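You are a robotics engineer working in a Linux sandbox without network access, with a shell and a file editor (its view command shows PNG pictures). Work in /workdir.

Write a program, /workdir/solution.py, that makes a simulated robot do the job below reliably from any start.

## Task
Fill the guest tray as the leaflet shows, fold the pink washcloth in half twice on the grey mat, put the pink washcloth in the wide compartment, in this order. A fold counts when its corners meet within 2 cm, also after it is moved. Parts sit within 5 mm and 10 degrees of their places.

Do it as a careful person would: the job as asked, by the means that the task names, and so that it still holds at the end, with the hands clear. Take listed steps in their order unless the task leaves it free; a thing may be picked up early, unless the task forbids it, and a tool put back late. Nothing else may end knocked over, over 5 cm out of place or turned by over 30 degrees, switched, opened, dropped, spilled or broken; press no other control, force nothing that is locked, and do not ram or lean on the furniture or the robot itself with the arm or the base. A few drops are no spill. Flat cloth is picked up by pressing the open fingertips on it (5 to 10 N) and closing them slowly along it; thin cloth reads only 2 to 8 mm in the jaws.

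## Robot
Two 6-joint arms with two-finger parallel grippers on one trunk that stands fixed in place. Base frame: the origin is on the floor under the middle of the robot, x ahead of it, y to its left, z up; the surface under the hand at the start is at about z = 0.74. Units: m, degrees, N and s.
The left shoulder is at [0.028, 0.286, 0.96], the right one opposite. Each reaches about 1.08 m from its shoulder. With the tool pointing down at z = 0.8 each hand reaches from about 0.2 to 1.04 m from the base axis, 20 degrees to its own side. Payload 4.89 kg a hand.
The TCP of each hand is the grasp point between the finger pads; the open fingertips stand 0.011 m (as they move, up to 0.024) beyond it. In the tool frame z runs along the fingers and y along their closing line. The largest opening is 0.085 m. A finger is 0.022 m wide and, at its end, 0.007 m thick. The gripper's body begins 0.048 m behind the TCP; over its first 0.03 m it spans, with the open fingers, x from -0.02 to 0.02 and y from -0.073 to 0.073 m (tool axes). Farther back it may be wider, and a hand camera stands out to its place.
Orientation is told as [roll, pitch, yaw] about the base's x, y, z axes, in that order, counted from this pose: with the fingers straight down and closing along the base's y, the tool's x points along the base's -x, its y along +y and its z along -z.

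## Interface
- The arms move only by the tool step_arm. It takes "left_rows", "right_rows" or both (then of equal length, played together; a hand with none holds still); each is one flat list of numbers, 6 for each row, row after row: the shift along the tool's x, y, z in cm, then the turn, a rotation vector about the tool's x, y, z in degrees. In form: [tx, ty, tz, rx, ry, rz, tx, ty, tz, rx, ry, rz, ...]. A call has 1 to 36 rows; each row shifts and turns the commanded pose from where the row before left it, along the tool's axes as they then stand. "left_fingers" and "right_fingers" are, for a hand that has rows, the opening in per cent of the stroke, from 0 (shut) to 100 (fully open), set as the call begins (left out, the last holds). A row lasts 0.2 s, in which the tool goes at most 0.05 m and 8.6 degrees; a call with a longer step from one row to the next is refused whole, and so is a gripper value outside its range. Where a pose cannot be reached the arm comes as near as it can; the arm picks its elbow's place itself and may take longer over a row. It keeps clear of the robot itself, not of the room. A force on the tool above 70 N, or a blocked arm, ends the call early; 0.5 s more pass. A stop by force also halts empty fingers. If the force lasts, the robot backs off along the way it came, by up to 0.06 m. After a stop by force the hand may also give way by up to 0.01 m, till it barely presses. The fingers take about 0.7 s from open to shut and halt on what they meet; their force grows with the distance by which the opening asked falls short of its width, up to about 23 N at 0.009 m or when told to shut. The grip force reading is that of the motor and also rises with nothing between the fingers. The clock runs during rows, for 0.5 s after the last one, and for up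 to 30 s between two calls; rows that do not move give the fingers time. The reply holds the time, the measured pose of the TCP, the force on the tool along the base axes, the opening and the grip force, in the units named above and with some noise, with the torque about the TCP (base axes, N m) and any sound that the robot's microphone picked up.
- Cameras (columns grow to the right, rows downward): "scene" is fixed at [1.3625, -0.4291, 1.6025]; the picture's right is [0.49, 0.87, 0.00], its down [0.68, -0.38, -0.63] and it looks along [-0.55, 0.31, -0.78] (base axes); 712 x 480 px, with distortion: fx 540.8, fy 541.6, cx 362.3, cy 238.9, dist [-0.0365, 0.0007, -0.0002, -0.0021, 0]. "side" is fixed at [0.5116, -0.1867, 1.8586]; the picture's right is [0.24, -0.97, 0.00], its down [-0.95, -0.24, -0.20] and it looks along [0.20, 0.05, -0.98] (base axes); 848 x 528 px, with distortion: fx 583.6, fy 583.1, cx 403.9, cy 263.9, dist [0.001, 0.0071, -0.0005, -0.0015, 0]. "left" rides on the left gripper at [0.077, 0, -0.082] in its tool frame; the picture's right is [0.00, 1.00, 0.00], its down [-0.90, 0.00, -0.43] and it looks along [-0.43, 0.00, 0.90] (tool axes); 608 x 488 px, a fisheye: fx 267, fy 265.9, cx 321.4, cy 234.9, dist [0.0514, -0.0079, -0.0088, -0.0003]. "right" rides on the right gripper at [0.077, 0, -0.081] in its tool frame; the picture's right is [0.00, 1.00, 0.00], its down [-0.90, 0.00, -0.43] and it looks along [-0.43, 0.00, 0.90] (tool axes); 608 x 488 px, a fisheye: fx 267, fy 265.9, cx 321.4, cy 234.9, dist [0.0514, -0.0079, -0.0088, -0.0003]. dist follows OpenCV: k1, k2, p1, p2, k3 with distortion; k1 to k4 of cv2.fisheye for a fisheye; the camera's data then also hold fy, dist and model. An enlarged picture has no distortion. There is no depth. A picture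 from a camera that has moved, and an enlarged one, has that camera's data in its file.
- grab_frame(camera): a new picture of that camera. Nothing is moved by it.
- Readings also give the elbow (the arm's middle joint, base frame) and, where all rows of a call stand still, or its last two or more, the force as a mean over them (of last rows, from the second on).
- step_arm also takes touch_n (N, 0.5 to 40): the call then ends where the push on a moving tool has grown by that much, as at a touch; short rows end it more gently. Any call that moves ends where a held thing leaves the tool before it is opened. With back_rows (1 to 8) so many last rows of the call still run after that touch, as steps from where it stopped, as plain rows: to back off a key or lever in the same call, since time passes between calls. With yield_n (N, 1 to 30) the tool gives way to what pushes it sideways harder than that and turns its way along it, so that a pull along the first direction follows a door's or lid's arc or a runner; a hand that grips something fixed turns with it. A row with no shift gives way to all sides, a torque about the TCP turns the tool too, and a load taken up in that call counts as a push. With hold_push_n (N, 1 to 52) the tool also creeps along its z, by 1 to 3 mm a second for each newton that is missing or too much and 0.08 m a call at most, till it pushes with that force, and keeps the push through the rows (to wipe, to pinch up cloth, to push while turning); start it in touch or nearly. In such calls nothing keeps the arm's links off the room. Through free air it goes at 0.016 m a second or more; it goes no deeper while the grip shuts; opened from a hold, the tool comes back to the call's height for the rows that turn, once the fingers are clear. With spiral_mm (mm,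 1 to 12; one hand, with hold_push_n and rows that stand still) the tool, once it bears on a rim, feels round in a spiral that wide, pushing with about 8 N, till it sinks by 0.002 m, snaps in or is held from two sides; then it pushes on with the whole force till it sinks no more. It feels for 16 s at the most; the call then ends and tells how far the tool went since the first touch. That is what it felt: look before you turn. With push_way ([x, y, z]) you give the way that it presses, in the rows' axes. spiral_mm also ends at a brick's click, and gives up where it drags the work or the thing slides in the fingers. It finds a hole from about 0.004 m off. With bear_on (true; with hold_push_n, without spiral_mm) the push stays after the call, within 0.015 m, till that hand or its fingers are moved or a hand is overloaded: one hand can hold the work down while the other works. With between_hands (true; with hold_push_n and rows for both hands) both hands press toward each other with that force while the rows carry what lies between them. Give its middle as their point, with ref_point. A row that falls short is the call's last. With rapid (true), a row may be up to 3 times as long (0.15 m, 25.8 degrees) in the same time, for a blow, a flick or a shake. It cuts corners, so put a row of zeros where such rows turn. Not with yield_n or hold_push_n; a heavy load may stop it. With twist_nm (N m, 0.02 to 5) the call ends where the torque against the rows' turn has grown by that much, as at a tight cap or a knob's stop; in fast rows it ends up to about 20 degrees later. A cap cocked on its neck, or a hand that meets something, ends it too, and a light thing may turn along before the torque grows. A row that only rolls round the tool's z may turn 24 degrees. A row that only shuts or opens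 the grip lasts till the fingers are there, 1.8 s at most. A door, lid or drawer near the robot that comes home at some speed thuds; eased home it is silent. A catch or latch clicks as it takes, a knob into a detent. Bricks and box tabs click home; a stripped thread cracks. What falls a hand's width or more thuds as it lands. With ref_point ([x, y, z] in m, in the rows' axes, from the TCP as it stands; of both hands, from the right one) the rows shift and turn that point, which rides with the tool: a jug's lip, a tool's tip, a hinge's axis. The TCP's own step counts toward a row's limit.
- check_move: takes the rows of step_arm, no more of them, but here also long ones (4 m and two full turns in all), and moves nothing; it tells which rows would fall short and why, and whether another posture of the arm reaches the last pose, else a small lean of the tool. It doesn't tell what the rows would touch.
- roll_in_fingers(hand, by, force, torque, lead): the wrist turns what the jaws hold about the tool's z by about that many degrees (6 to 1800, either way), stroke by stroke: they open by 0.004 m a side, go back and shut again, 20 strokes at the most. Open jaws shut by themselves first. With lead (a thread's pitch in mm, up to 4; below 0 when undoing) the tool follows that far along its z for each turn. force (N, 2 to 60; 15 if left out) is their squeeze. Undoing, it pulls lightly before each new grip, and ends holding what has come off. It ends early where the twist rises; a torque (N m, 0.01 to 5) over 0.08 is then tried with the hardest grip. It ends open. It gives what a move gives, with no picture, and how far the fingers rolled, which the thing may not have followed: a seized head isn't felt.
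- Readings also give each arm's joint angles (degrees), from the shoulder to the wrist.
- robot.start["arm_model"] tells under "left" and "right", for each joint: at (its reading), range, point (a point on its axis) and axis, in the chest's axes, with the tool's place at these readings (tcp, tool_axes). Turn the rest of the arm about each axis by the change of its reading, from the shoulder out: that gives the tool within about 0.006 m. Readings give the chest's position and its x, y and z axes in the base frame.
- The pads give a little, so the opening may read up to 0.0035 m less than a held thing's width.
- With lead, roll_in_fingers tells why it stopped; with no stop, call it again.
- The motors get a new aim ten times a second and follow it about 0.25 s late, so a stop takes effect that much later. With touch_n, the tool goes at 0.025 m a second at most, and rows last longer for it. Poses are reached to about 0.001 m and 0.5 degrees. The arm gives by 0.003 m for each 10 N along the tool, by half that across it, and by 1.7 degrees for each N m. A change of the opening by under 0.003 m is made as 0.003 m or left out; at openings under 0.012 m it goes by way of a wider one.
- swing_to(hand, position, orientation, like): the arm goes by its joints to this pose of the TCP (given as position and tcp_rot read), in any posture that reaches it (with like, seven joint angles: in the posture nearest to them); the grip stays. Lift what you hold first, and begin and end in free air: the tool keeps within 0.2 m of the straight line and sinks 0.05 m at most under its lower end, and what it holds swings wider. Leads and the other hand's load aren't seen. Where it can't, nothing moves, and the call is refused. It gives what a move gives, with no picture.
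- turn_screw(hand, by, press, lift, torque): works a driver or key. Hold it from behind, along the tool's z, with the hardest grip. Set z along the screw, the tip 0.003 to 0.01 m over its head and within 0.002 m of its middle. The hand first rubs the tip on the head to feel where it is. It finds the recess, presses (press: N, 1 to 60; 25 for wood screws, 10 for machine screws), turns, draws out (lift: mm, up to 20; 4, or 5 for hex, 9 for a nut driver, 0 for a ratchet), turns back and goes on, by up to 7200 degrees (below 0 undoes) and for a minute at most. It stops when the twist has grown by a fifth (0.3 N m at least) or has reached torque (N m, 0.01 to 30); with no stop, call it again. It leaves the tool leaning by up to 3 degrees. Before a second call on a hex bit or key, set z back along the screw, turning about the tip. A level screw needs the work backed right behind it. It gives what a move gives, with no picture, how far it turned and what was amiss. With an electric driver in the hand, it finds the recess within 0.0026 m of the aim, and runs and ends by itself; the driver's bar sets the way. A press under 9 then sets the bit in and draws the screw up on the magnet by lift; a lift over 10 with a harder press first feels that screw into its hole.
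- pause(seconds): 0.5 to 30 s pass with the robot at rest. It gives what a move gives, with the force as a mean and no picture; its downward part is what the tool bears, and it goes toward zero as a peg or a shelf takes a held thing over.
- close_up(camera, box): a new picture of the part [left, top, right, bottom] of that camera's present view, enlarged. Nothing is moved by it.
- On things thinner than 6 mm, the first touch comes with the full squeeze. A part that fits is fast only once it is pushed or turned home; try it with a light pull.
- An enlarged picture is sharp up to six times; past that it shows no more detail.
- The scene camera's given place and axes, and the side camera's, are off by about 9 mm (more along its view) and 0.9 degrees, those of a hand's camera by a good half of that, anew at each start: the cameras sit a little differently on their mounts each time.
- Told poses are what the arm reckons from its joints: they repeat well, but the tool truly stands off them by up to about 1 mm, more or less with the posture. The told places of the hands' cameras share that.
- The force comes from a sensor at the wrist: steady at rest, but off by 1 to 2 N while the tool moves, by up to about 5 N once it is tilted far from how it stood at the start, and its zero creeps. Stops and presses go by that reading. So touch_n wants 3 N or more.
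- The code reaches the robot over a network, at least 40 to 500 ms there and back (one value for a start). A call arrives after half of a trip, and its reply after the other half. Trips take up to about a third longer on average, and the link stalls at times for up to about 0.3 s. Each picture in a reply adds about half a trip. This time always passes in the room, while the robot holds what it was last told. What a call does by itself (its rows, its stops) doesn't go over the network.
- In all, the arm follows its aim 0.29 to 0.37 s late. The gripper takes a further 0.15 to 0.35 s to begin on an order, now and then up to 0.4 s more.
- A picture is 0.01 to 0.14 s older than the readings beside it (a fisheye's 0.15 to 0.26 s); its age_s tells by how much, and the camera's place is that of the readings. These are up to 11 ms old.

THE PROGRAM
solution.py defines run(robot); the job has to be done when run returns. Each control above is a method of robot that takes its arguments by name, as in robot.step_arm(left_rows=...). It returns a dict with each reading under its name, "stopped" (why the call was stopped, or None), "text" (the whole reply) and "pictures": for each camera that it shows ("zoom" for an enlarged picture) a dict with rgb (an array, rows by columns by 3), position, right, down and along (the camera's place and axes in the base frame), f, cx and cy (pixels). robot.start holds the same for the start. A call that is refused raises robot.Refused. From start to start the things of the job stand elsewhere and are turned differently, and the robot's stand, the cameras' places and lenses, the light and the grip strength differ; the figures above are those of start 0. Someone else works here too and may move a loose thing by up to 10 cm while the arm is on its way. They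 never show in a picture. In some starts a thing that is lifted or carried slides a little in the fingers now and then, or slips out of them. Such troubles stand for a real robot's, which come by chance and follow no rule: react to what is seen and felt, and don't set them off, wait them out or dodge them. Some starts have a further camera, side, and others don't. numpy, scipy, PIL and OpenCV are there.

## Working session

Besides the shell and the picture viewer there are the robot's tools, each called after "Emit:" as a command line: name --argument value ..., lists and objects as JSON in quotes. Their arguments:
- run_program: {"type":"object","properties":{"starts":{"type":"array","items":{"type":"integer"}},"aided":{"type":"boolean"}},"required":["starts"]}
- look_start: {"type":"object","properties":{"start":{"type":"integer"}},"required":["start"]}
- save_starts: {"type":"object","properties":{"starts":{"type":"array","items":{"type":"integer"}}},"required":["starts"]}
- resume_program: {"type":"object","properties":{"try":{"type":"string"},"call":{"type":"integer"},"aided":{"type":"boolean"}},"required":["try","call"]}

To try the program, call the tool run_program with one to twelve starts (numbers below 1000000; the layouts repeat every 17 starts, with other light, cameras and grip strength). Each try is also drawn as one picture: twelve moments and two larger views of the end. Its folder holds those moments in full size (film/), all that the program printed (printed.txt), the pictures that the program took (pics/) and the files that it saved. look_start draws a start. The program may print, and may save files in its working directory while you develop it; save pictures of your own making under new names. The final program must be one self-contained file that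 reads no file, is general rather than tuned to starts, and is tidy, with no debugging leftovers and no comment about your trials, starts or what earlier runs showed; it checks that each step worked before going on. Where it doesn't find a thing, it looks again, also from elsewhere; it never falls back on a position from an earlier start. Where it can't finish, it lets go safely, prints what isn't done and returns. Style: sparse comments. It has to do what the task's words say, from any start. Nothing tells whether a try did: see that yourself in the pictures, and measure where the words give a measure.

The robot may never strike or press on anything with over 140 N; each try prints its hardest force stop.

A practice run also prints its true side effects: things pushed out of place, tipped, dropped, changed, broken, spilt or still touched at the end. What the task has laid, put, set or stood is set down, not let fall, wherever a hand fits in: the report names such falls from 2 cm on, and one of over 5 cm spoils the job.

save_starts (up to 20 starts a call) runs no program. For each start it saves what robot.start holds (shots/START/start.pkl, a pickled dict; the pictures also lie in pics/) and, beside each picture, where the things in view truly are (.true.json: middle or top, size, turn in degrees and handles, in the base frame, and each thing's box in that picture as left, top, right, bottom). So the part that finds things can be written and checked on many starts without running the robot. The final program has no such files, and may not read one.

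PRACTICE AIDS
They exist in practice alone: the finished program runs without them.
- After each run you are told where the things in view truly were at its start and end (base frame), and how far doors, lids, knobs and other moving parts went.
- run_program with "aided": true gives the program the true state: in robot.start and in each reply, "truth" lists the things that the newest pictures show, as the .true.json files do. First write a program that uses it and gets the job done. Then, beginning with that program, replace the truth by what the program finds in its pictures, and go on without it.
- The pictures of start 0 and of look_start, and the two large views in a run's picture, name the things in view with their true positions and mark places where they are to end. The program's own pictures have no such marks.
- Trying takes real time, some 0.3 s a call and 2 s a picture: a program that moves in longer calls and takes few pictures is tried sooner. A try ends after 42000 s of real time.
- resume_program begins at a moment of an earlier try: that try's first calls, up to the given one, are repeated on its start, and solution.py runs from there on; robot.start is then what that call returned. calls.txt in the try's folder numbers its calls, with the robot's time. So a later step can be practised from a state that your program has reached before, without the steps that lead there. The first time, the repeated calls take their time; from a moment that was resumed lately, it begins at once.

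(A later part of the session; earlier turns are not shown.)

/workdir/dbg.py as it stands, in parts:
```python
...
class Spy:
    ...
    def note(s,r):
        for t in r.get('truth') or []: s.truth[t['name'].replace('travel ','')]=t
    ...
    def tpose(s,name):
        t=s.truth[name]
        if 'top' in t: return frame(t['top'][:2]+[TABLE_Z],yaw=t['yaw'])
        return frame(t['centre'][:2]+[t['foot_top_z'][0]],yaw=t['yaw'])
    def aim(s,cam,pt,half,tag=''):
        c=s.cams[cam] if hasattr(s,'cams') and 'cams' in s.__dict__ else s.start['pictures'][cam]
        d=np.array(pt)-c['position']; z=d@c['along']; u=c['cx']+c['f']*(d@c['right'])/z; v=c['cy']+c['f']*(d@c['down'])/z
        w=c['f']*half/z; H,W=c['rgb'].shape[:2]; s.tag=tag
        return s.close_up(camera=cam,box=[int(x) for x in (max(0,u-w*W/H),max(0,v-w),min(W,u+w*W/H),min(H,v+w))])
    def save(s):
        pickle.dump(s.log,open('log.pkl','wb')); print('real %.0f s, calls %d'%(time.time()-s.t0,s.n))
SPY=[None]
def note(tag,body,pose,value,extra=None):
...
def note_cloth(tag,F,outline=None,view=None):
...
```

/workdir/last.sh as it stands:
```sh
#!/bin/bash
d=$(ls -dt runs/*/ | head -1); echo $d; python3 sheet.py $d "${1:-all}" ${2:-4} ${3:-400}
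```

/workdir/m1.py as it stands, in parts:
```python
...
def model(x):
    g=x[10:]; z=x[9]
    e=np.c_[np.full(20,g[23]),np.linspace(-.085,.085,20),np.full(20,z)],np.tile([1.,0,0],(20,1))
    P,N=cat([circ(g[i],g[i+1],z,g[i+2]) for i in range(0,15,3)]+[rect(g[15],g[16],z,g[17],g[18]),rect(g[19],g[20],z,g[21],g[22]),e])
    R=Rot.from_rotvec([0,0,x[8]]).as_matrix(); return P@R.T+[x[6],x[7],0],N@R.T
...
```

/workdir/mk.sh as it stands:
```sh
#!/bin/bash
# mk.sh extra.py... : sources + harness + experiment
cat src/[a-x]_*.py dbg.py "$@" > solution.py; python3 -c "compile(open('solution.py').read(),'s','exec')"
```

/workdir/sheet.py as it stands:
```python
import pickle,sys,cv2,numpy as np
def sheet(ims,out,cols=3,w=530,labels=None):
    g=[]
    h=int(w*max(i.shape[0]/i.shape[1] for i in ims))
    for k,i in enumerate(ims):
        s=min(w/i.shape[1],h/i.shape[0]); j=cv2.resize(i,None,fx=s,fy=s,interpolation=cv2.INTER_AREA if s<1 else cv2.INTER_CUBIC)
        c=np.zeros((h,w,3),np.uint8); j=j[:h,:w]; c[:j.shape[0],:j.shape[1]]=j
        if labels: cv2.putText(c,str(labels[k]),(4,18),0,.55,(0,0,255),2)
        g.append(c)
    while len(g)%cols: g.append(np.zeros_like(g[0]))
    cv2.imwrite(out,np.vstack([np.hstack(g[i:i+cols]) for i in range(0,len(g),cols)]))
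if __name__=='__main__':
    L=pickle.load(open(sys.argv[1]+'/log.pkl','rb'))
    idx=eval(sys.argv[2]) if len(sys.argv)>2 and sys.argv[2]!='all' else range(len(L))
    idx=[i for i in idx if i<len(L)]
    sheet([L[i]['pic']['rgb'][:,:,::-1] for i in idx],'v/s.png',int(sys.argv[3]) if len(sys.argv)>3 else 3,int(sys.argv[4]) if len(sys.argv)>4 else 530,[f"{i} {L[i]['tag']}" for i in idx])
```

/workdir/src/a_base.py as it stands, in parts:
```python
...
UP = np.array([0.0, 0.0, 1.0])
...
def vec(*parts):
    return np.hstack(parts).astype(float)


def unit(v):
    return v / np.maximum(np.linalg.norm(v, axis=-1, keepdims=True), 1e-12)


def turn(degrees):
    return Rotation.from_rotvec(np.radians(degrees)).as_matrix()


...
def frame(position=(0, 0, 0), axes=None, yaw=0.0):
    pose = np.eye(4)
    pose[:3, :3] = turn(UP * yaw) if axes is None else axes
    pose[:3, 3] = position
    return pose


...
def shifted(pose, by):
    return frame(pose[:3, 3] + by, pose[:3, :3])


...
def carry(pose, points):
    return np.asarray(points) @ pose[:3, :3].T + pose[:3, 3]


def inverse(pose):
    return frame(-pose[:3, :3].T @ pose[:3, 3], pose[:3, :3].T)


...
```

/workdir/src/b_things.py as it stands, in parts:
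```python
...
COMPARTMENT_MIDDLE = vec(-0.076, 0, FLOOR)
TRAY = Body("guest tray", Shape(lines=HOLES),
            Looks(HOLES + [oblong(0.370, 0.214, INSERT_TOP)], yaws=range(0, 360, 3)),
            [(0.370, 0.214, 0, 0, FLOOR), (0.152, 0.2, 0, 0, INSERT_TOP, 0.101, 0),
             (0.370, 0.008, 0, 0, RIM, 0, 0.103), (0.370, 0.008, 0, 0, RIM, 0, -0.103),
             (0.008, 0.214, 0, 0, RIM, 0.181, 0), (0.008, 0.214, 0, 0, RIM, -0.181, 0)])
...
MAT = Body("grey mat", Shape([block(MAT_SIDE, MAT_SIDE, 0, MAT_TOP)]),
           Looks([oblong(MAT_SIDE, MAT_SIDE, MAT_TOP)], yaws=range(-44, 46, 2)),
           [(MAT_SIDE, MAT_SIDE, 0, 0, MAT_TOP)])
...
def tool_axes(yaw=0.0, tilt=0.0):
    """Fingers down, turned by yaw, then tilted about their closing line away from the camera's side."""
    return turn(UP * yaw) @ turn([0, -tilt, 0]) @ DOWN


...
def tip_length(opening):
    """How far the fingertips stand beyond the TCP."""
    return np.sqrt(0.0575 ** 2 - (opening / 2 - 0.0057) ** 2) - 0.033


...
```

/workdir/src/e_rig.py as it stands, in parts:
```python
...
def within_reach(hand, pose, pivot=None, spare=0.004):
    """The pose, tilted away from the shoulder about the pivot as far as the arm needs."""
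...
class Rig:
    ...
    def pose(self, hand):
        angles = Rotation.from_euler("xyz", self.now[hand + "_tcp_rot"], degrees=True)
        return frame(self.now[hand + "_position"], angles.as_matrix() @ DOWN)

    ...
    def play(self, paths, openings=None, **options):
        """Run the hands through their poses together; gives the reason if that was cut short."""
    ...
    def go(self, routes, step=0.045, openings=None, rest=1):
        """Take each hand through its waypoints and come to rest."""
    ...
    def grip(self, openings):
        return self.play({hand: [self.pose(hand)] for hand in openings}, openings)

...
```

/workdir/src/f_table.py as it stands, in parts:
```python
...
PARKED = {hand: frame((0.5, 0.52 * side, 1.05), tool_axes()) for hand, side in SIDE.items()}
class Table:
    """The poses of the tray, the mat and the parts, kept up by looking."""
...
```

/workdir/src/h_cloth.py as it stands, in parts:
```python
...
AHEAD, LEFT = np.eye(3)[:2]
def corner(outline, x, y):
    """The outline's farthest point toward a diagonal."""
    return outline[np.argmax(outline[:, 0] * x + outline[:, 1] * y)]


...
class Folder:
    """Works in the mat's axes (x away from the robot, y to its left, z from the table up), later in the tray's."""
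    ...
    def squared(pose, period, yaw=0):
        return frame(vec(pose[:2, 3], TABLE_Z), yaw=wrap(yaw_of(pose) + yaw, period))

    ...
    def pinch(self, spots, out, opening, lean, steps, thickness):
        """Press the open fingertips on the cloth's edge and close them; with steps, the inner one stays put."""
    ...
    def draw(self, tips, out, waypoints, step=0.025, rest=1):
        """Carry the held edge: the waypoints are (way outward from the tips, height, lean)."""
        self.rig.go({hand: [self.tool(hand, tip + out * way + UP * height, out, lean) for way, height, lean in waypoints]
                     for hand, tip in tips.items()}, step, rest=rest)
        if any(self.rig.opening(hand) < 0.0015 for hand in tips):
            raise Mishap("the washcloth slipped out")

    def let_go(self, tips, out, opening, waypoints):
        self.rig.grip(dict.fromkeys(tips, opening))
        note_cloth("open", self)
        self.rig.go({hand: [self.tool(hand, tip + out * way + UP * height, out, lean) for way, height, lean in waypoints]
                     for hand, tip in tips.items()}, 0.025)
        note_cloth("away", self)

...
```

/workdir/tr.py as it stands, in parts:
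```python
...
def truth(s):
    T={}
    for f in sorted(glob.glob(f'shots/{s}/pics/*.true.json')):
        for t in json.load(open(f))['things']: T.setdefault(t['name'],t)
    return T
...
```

View /workdir/v/s.png

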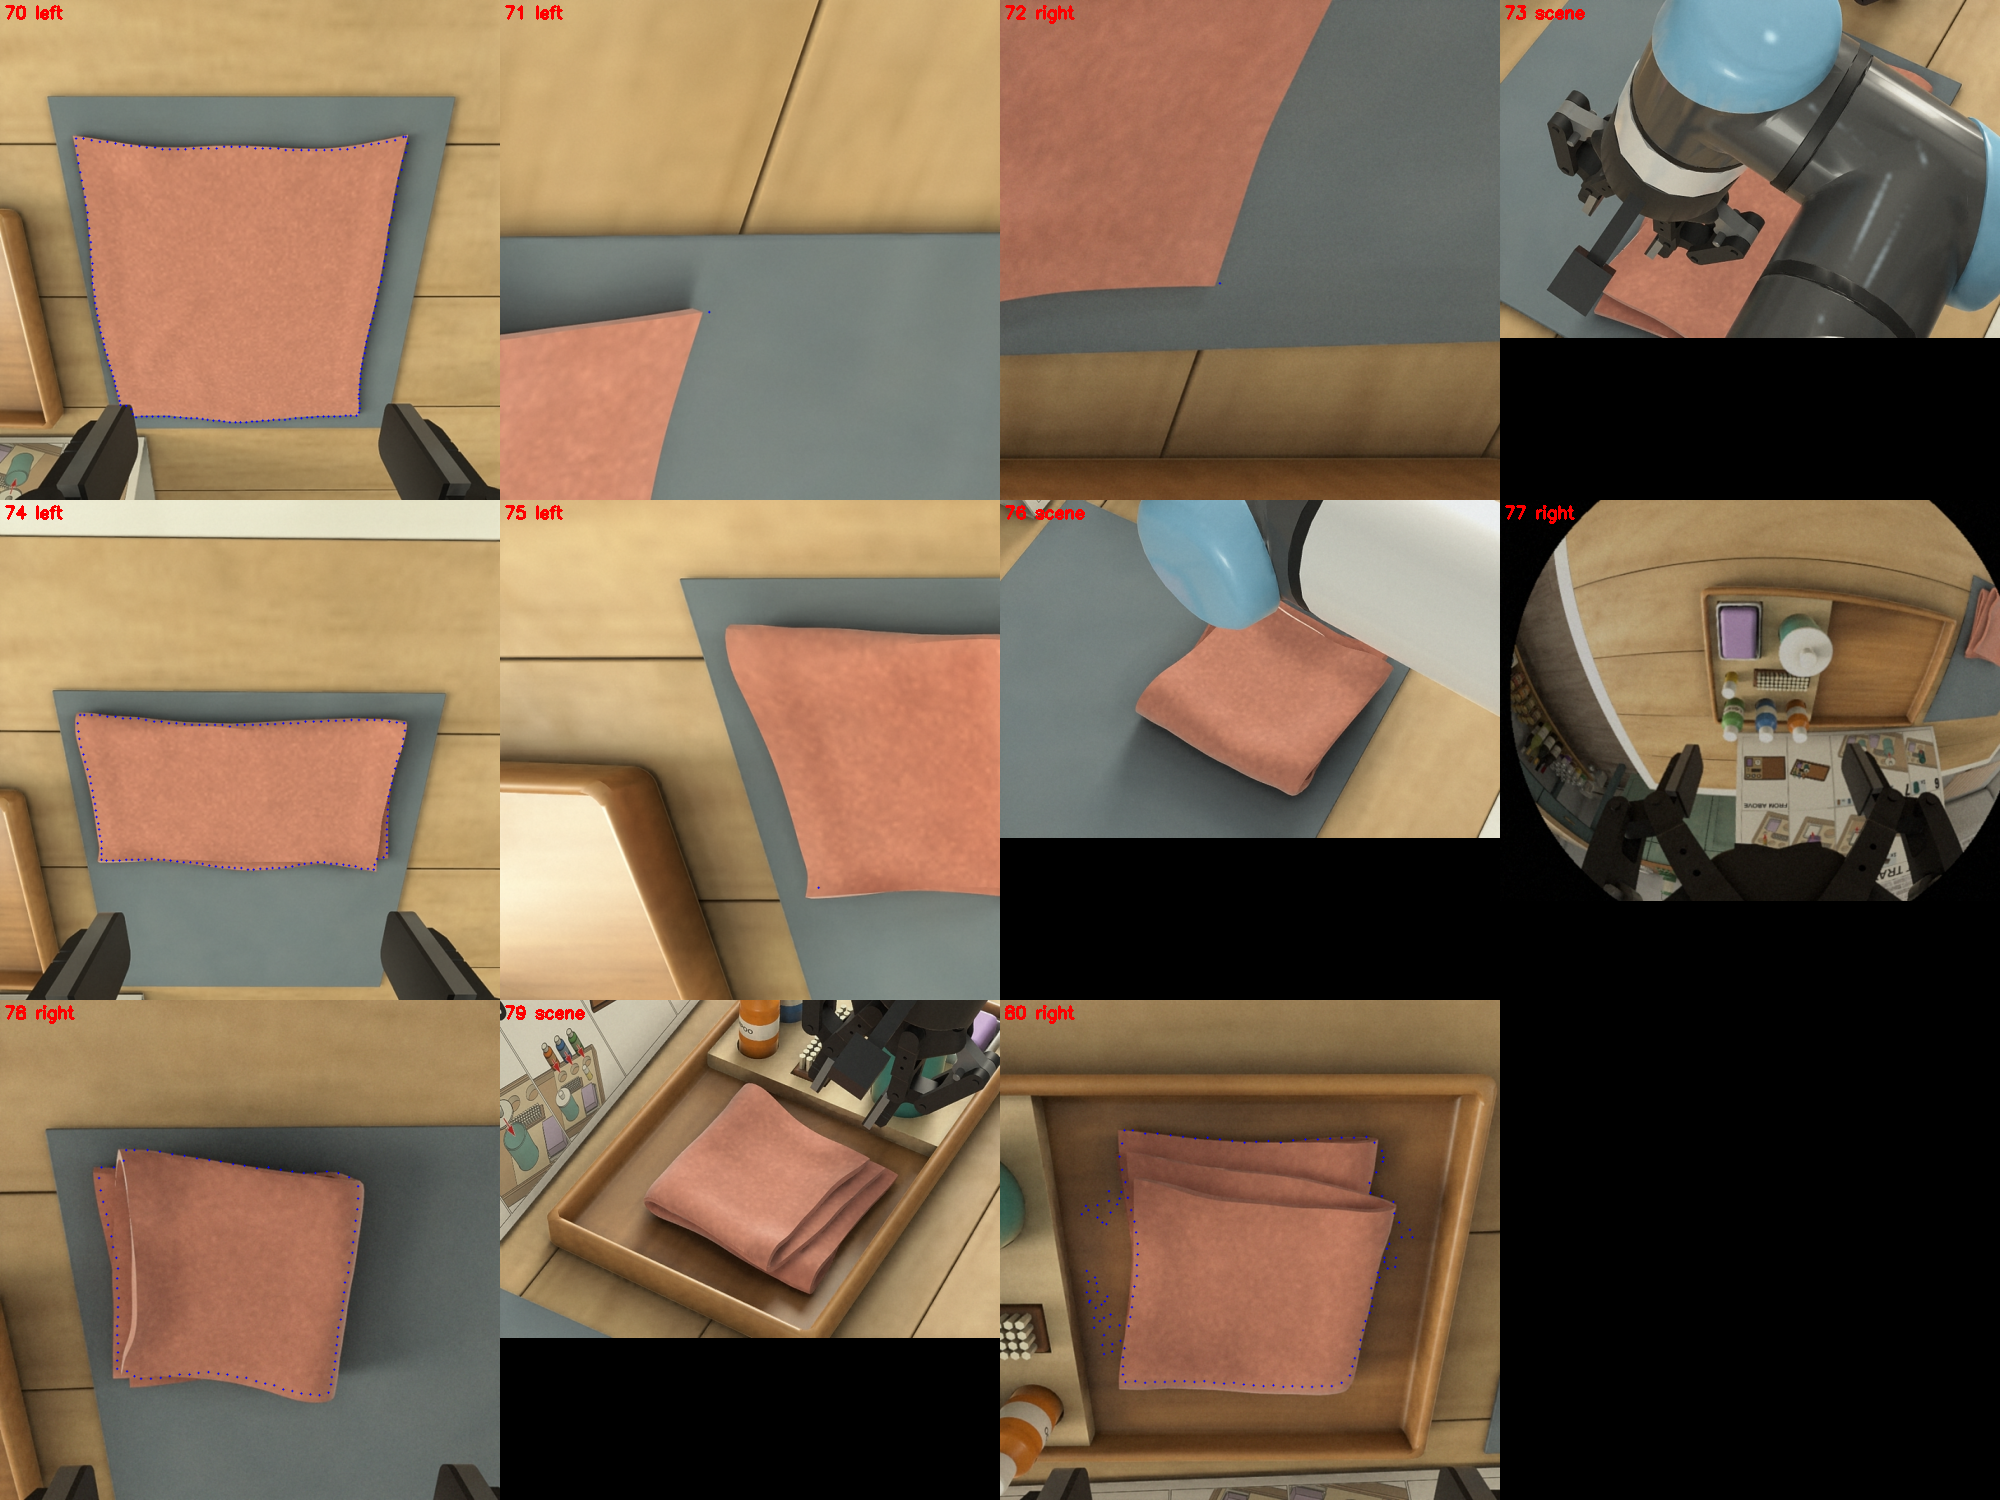

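```bash
cd /workdir
cat > xlib.py <<'E'

def xsetup(robot):
    spy=SPY[0]=Spy(robot); pics={}
    for c in ('scene','side','left'):
        r=robot.grab_frame(camera=c); spy.note(r); pics[c]=r['pictures'][c]
    pics['right']=pics['left']; spy.start=dict(robot.start); spy.start['pictures']=pics
    rig=Rig(spy); table=Table(rig); table.at={MAT:spy.tpose('grey mat'),TRAY:spy.tpose('guest tray')}
    return spy,rig,table,Folder(rig,table)
def corners(F): return carry(inverse(F.axes),SPY[0].truth['pink washcloth']['own_corners'])
def shot(F,tag,cam='scene',r=.11): SPY[0].aim(cam,np.array(SPY[0].truth['pink washcloth']['centre'])+[0,0,.01],r,tag)
def tl(F,hand,tip,yaw=0,lean=(0,0,0),w=0):
    return within_reach(hand,F.axes@frame(tip,turn(np.array(lean,float))@tool_axes(yaw))@frame(-UP*tip_length(w)),carry(F.axes,tip))
def stroke(F,hand,at,by,push):
    rig=F.rig
    rig.go({hand:[tl(F,hand,vec(at[:2],.08)),tl(F,hand,vec(at[:2],.030))]},openings={hand:0})
    rig.play({hand:[rig.pose(hand)]*5},hold_push_n=push); note_cloth('pressed',F)
    p=rig.pose(hand); n=int(np.linalg.norm(by)/.002)+1
    rig.play({hand:[shifted(p,F.axes[:3,:3]@vec(by,0)*k/n) for k in range(1,n+1)]},hold_push_n=push); note_cloth('stroked',F)
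    rig.go({hand:[shifted(rig.pose(hand),UP*.05)]}); note_cloth('lifted',F)
E
cat > x1.py <<'E'

def run(robot):
    spy,rig,table,F=xsetup(robot); h='right'; note_cloth('start',F)
    try:
        c=corners(F); rig.go({h:[tl(F,h,vec(c[3,:2],.15))],'left':[PARKED['left']]})
        stroke(F,h,c[3]+[-.03,.03,0],(0,-.01),3)
        c=corners(F); stroke(F,h,c[3]+[-.03,.03,0],(.008,0),1.5)
        c=corners(F); m=c.mean(0); d=unit(vec(-1,1,0)); at=m+d*.034
        rig.go({h:[tl(F,h,vec(at[:2],.07),-45,w=.085),tl(F,h,vec(at[:2],.008),-45,w=.085)]},openings={h:.085})
        rig.play({h:[rig.pose(h)]*5},hold_push_n=5); note_cloth('press',F); shot(F,'press')
        rig.play({h:[rig.pose(h)]*6},{h:0},hold_push_n=5); note_cloth('shut',F); shot(F,'shut',r=.08)
        rig.go({h:[tl(F,h,vec((at+d*.03)[:2],.08),-45),tl(F,h,vec((at+d*.05)[:2],.16),-45)]},.025); note_cloth('up',F); shot(F,'up')
        at=at+[.05,.03,0]
        rig.go({h:[tl(F,h,vec((at+d*.09)[:2],.15),-45),tl(F,h,vec((at+d*.04)[:2],.08),-45),tl(F,h,vec(at[:2],.012),-45)]},.025); note_cloth('down',F); shot(F,'down')
        rig.grip({h:.075}); note_cloth('open',F)
        rig.go({h:[shifted(rig.pose(h),UP*.12)]},.03); note_cloth('away',F)
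    except Trouble as e: print('TROUBLE',e)
    finally: spy.save()
E
./mk.sh xlib.py x1.py
```

```text
(no output)
```

Emit:
resume_program --try "012_start8" --call 61 --aided true

```text
start 8: the program ran to its end; ended at 198 s after 24 calls; force stops 0; side effects: none; picture: runs/018_start8/film.png
truly, at the start (base frame, m): guest tray middle [0.918, -0.223, 0.754], turned -92.0 degrees; travel shampoo bottle middle [0.621, 0.12, 0.781], turned 113.0 degrees; travel conditioner bottle middle [0.627, 0.25, 0.781], turned -33.0 degrees; travel lotion bottle middle [0.68, 0.143, 0.781], turned 32.0 degrees; nail brush middle [0.683, -0.293, 0.754], turned -7.0 degrees; lip balm middle [0.787, 0.379, 0.768], turned 23.0 degrees; rinsing cup middle [0.655, 0.028, 0.778], turned -124.0 degrees; soap dish middle [0.71, -0.08, 0.751], turned -65.0 degrees; guest soap middle [0.678, -0.185, 0.751], turned -71.0 degrees; cup lid middle [0.742, -0.428, 0.753], turned -1.0 degrees; pink washcloth middle [0.884, 0.182, 0.746], its own corners [[0.745, 0.312, 0.746], [0.751, 0.053, 0.746], [1.014, 0.056, 0.746], [1.007, 0.316, 0.746]], 100% lying open; grey mat top [0.885, 0.195, 0.743], turned -90.0 degrees; wide compartment top [0.92, -0.147, 0.746], turned -92.0 degrees
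truly, at the end (base frame, m): guest tray middle [0.918, -0.223, 0.754], turned -92.0 degrees; travel shampoo bottle middle [0.704, 0.54, 0.781], turned 114.0 degrees; travel conditioner bottle middle [0.856, 0.541, 0.781], turned -33.0 degrees; travel lotion bottle middle [0.78, 0.54, 0.781], turned 32.0 degrees; nail brush middle [0.683, -0.293, 0.754], turned -7.0 degrees; lip balm middle [0.929, 0.54, 0.768], turned 23.0 degrees; rinsing cup middle [0.629, 0.54, 0.778], turned -125.0 degrees; soap dish middle [0.71, -0.08, 0.751], turned -65.0 degrees; guest soap middle [0.678, -0.185, 0.751], turned -71.0 degrees; cup lid middle [0.742, -0.428, 0.753], turned -1.0 degrees; pink washcloth middle [0.867, 0.169, 0.762], its own corners [[0.929, 0.097, 0.771], [0.931, 0.117, 0.771], [0.921, 0.113, 0.754], [0.922, 0.107, 0.787]], 24% lying open; grey mat top [0.885, 0.195, 0.743], turned -90.0 degrees; wide compartment top [0.92, -0.147, 0.746], turned -92.0 degrees; leaflet middle [1.15, -0.106, 0.873], turned -89.0 degrees
[0] t149 start (1 -120 16) (2 -105 12) (1 -114 6) (-1 -105 24) top 39 SPREAD 15 l(-185 205 187) w45.1 F[0, 0, 0] r(-184 -395 156) w40.3 F[0, 1, 0]
[3] t158 pressed (1 -120 16) (2 -105 12) (1 -114 6) (-1 -105 24) top 39 SPREAD 15 r(-29 -74 24) w0.0 F[0, 0, -1]
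[4] t161 stroked (0 -125 18) (1 -110 13) (1 -114 6) (-2 -111 29) top 38 SPREAD 15 r(-28 -83 18) w0.0 F[0, 2, 2]
[5] t162 lifted (0 -124 16) (1 -109 12) (1 -114 6) (-1 -111 24) top 38 SPREAD 15 r(-28 -84 67) w0.0 F[0, 0, 0]
[7] t167 pressed (0 -124 16) (1 -109 12) (1 -114 6) (-1 -111 24) top 38 SPREAD 15 r(-30 -81 27) w0.0 F[0, 0, 0]
[8] t169 stroked (0 -125 16) (1 -109 12) (1 -114 6) (0 -111 24) top 38 SPREAD 16 r(-22 -80 24) w0.0 F[0, 0, 0]
[9] t171 lifted (0 -125 16) (1 -109 12) (1 -114 6) (-1 -111 24) top 38 SPREAD 16 r(-22 -80 74) w0.0 F[0, 0, 0]
[11] t177 press (0 -124 13) (1 -109 12) (1 -114 6) (0 -112 23) top 38 SPREAD 15 r(-25 -92 14) w86.1 F[0, 0, 4]
[13] t182 shut (-2 -125 32) (1 -108 22) (3 -111 8) (-7 -109 45) top 53 SPREAD 17 r(-23 -90 9) w11.2 F[1, 0, 6]
[15] t186 up (-39 -90 179) (-35 -73 169) (-33 -77 156) (-43 -75 192) top 199 SPREAD 17 r(-59 -55 157) w11.2 F[0, 1, -1]
[17] t191 down (41 -96 37) (46 -78 31) (28 -80 16) (34 -82 51) top 56 SPREAD 20 r(25 -59 15) w10.9 F[-4, 3, 7]
[19] t195 open (43 -98 28) (46 -78 31) (37 -82 14) (36 -89 45) top 49 SPREAD 20 r(21 -61 26) w74.9 F[0, 0, -1]
[21] t197 away (44 -98 31) (46 -78 31) (36 -82 14) (37 -88 47) top 50 SPREAD 20 r(23 -62 140) w74.9 F[0, 0, -1]
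real 326 s, calls 21
```

```bash
cd /workdir; ./last.sh all 3 600
```

```text
runs/018_start8/
```

View /workdir/v/s.png

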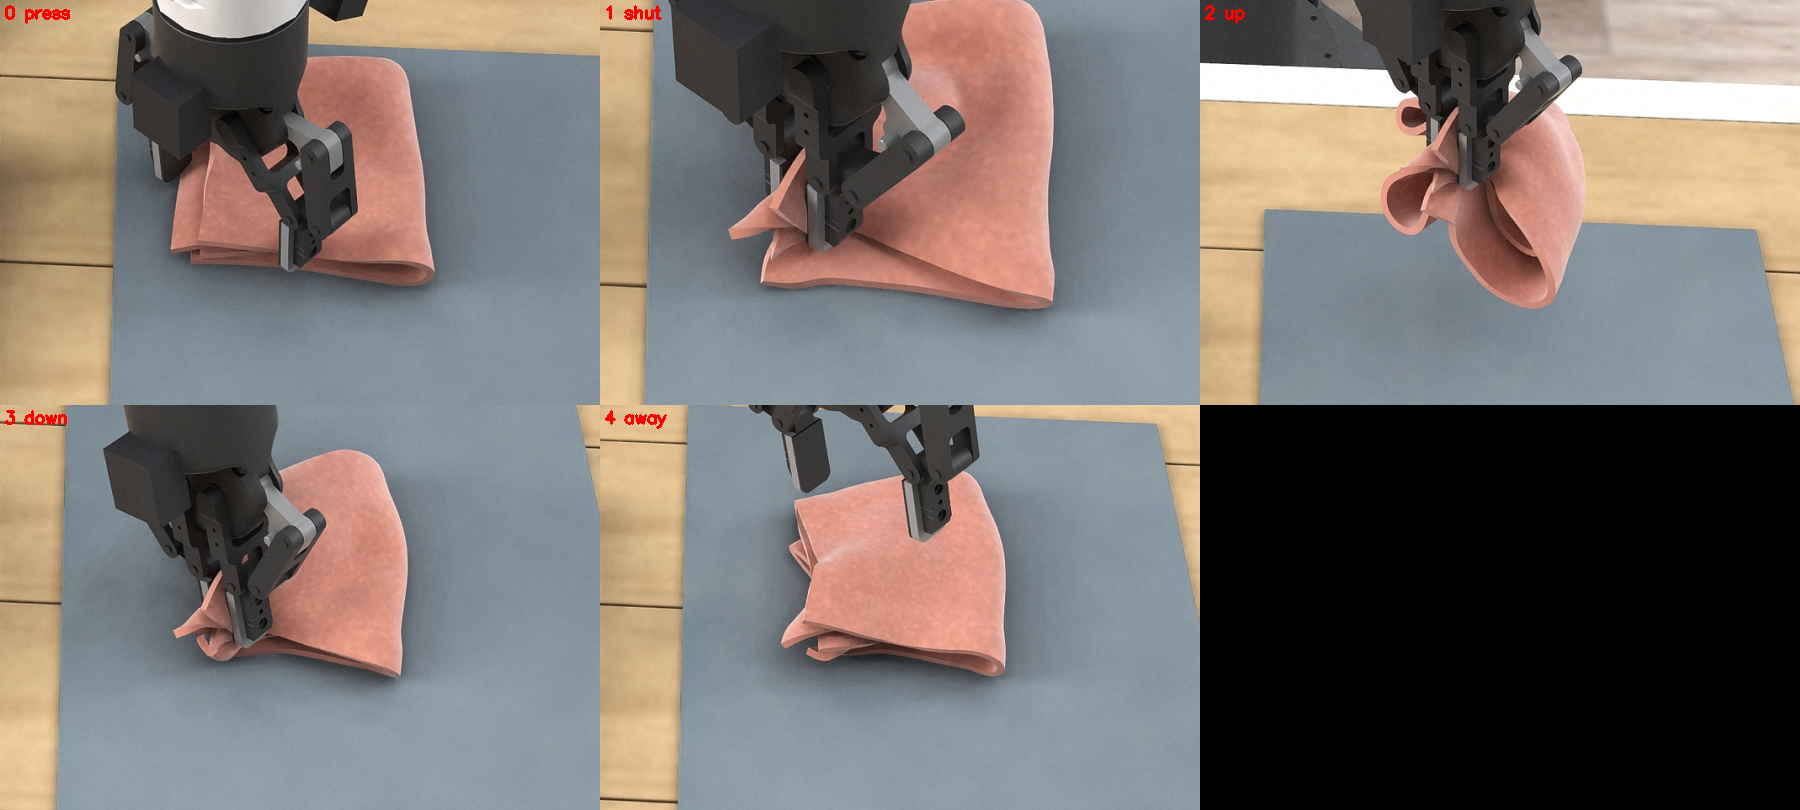

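```bash
cd /workdir
cat > x2.py <<'E'

def run(robot):
    spy,rig,table,F=xsetup(robot); h='right'; note_cloth('start',F); out=-AHEAD
    try:
        c=corners(F); m=c.mean(0); opening=.062
        spot=vec(-.150+opening/2,m[1]+.055,.010)
        rig.go({'left':[PARKED['left']]})
        F.pinch({h:spot},out,opening,12,4,(.004,.03)); shot(F,'shut')
        tips={h:spot*[1,1,0]}
        F.draw(tips,out,[(-.045,.09,12),(-.06,.17,15)]); note_cloth('up',F); shot(F,'up')
        F.axes=F.squared(table.at[TRAY]@frame(COMPARTMENT_MIDDLE),180,90); tips={h:LEFT*-.013}
        F.draw(tips,out,[(-.06,.17,20)],.03)
        F.draw(tips,out,[(-.055,.12,25),(-.01,.085,30),(.02,.035,30)],.02); note_cloth('down',F); shot(F,'down')
        F.let_go(tips,out,.05,[(.06,.07,30),(.06,.14,20)])
    except Trouble as e: print('TROUBLE',e)
    finally: spy.save()
E
./mk.sh xlib.py x2.py
```

```text
(no output)
```

Emit:
resume_program --try "012_start8" --call 61 --aided true

```text
start 8: the program ran to its end; ended at 177 s after 12 calls; force stops 0; side effects: gt mat is still touched; gt cloth is still touched; picture: runs/019_start8/film.png
truly, at the start (base frame, m): guest tray middle [0.918, -0.223, 0.754], turned -92.0 degrees; travel shampoo bottle middle [0.621, 0.12, 0.781], turned 113.0 degrees; travel conditioner bottle middle [0.627, 0.25, 0.781], turned -33.0 degrees; travel lotion bottle middle [0.68, 0.143, 0.781], turned 32.0 degrees; nail brush middle [0.683, -0.293, 0.754], turned -7.0 degrees; lip balm middle [0.787, 0.379, 0.768], turned 23.0 degrees; rinsing cup middle [0.655, 0.028, 0.778], turned -124.0 degrees; soap dish middle [0.71, -0.08, 0.751], turned -65.0 degrees; guest soap middle [0.678, -0.185, 0.751], turned -71.0 degrees; cup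 lid middle [0.742, -0.428, 0.753], turned -1.0 degrees; pink washcloth middle [0.884, 0.182, 0.746], its own corners [[0.745, 0.312, 0.746], [0.751, 0.053, 0.746], [1.014, 0.056, 0.746], [1.007, 0.316, 0.746]], 100% lying open; grey mat top [0.885, 0.195, 0.743], turned -90.0 degrees; wide compartment top [0.92, -0.147, 0.746], turned -92.0 degrees
truly, at the end (base frame, m): guest tray middle [0.918, -0.223, 0.754], turned -92.0 degrees; travel shampoo bottle middle [0.704, 0.54, 0.781], turned 114.0 degrees; travel conditioner bottle middle [0.856, 0.541, 0.781], turned -33.0 degrees; travel lotion bottle middle [0.78, 0.54, 0.781], turned 32.0 degrees; nail brush middle [0.683, -0.293, 0.754], turned -7.0 degrees; lip balm middle [0.929, 0.54, 0.768], turned 23.0 degrees; rinsing cup middle [0.629, 0.54, 0.778], turned -125.0 degrees; soap dish middle [0.71, -0.08, 0.751], turned -65.0 degrees; guest soap middle [0.678, -0.185, 0.751], turned -71.0 degrees; cup lid middle [0.742, -0.428, 0.753], turned -1.0 degrees; pink washcloth middle [0.826, 0.145, 0.756], its own corners [[0.886, 0.075, 0.756], [0.887, 0.091, 0.752], [0.886, 0.081, 0.746], [0.891, 0.095, 0.763]], 28% lying open; grey mat top [0.885, 0.195, 0.743], turned -90.0 degrees; wide compartment top [0.92, -0.147, 0.746], turned -92.0 degrees; leaflet middle [1.15, -0.106, 0.873], turned -89.0 degrees
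[0] t149 start (1 -120 16) (2 -105 12) (1 -114 6) (-1 -105 24) top 39 SPREAD 15 l(-185 205 187) w45.1 F[0, 0, 0] r(-184 -395 156) w40.3 F[0, 1, 0]
[3] t162 press (1 -120 16) (2 -105 12) (1 -114 6) (-2 -105 24) top 36 SPREAD 15 r(-121 -56 9) w62.6 F[-3, -1, 4]
[8] t170 shut (1 -120 16) (2 -104 12) (1 -114 6) (6 -100 23) top 38 SPREAD 20 r(-113 -56 9) w78.0 F[-47, -8, -5]
TROUBLE the washcloth was not pinched
real 112 s, calls 9
```

```bash
cd /workdir; ./last.sh all 4 480
```

```text
runs/019_start8/Traceback (most recent call last):
  File "/workdir/sheet.py", line 16, in <module>
    sheet([L[i]['pic']['rgb'][:,:,::-1] for i in idx],'v/s.png',int(sys.argv[3]) if len(sys.argv)>3 else 3,int(sys.argv[4]) if len(sys.argv)>4 else 530,[f"{i} {L[i]['tag']}" for i in idx])
    ~~~~~^^^^^^^^^^^^^^^^^^^^^^^^^^^^^^^^^^^^^^^^^^^^^^^^^^^^^^^^^^^^^^^^^^^^^^^^^^^^^^^^^^^^^^^^^^^^^^^^^^^^^^^^^^^^^^^^^^^^^^^^^^^^^^^^^^^^^^^^^^^^^^^^^^^^^^^^^^^^^^^^^^^^^^^^^^^^^^^^^^^
  File "/workdir/sheet.py", line 4, in sheet
    h=int(w*max(i.shape[0]/i.shape[1] for i in ims))
            ~~~^^^^^^^^^^^^^^^^^^^^^^^^^^^^^^^^^^^^
ValueError: max() iterable argument is empty
```

View /workdir/v/s.png

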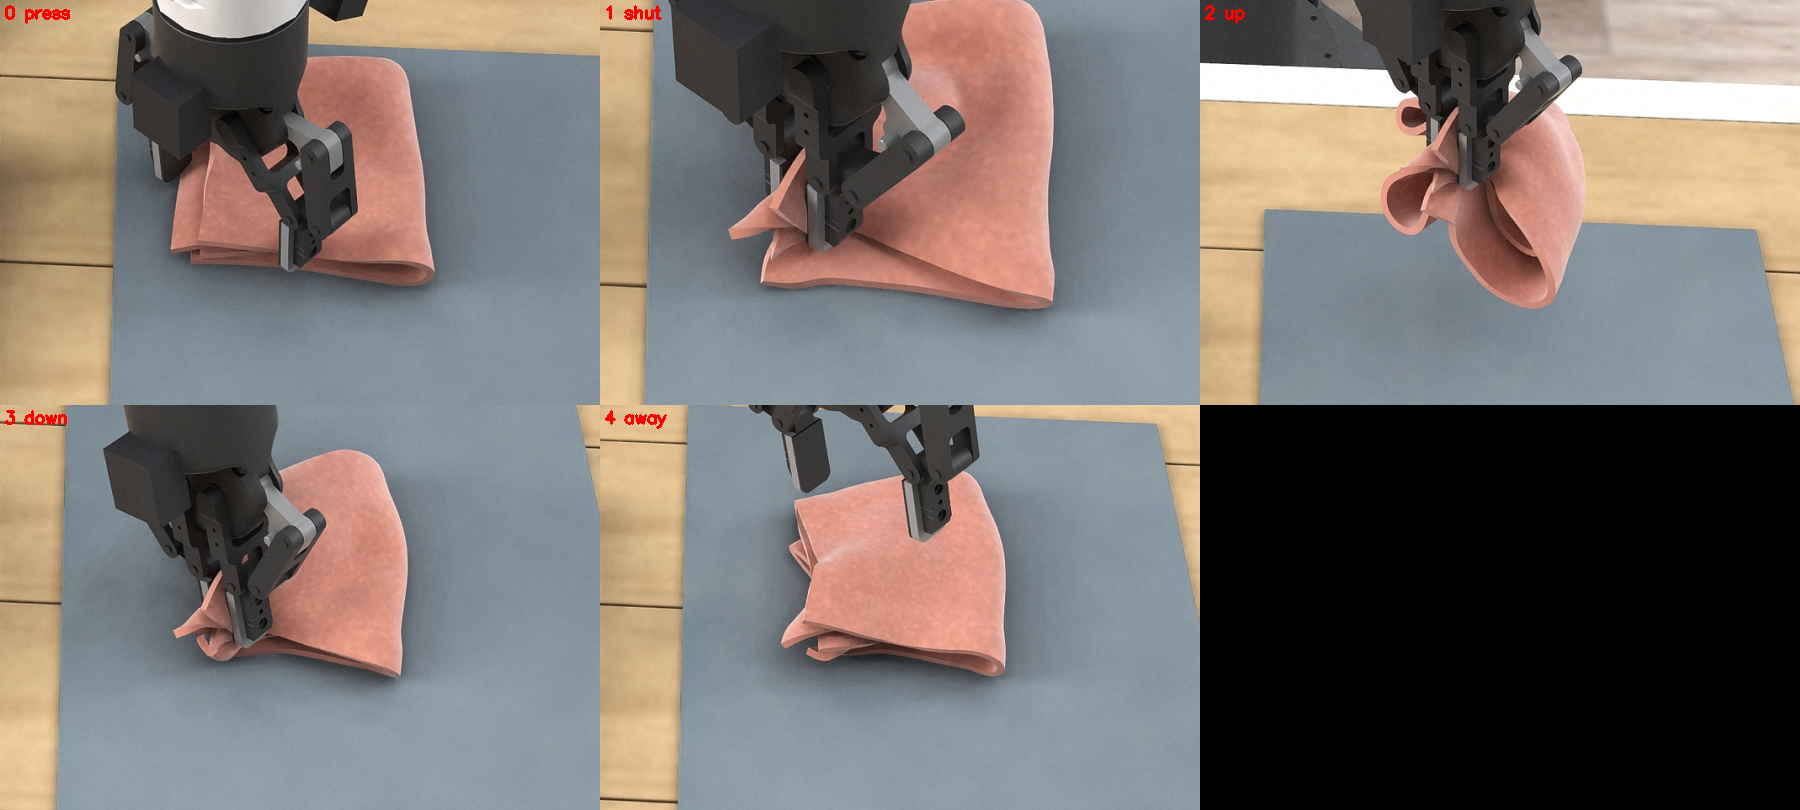

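```bash
cd /workdir && ls && wc -l src/*.py
```

```text
c1.py
c2.py
c3.py
c4.py
c5.py
c6.py
c7.py
c8.py
cal.pkl
cal2.pkl
cal7.npy
cal7b.npy
cal7c.npy
cam0.py
clib.py
data.py
dbg.py
dev.py
e1.py
e2.py
e3.py
e4.py
e5.py
f1.py
f2.py
last.sh
lib0.py
m1.py
m2.py
m3.py
m4.py
mk.sh
mock.py
mont.py
ov.py
paint.pkl
pics
runs
sheet.py
shots
solution.py
src
start0
t1.py
t10.py
t11.py
t12.py
t2.py
t3.py
t4.py
t5.py
t6.py
t7.py
t8.py
t9.py
tr.py
v
x1.py
x2.py
xlib.py
  161 src/a_base.py
  203 src/b_things.py
  147 src/c_vision.py
   69 src/d_finding.py
  115 src/e_rig.py
  178 src/f_table.py
  252 src/g_parts.py
  176 src/h_cloth.py
 1301 total
```

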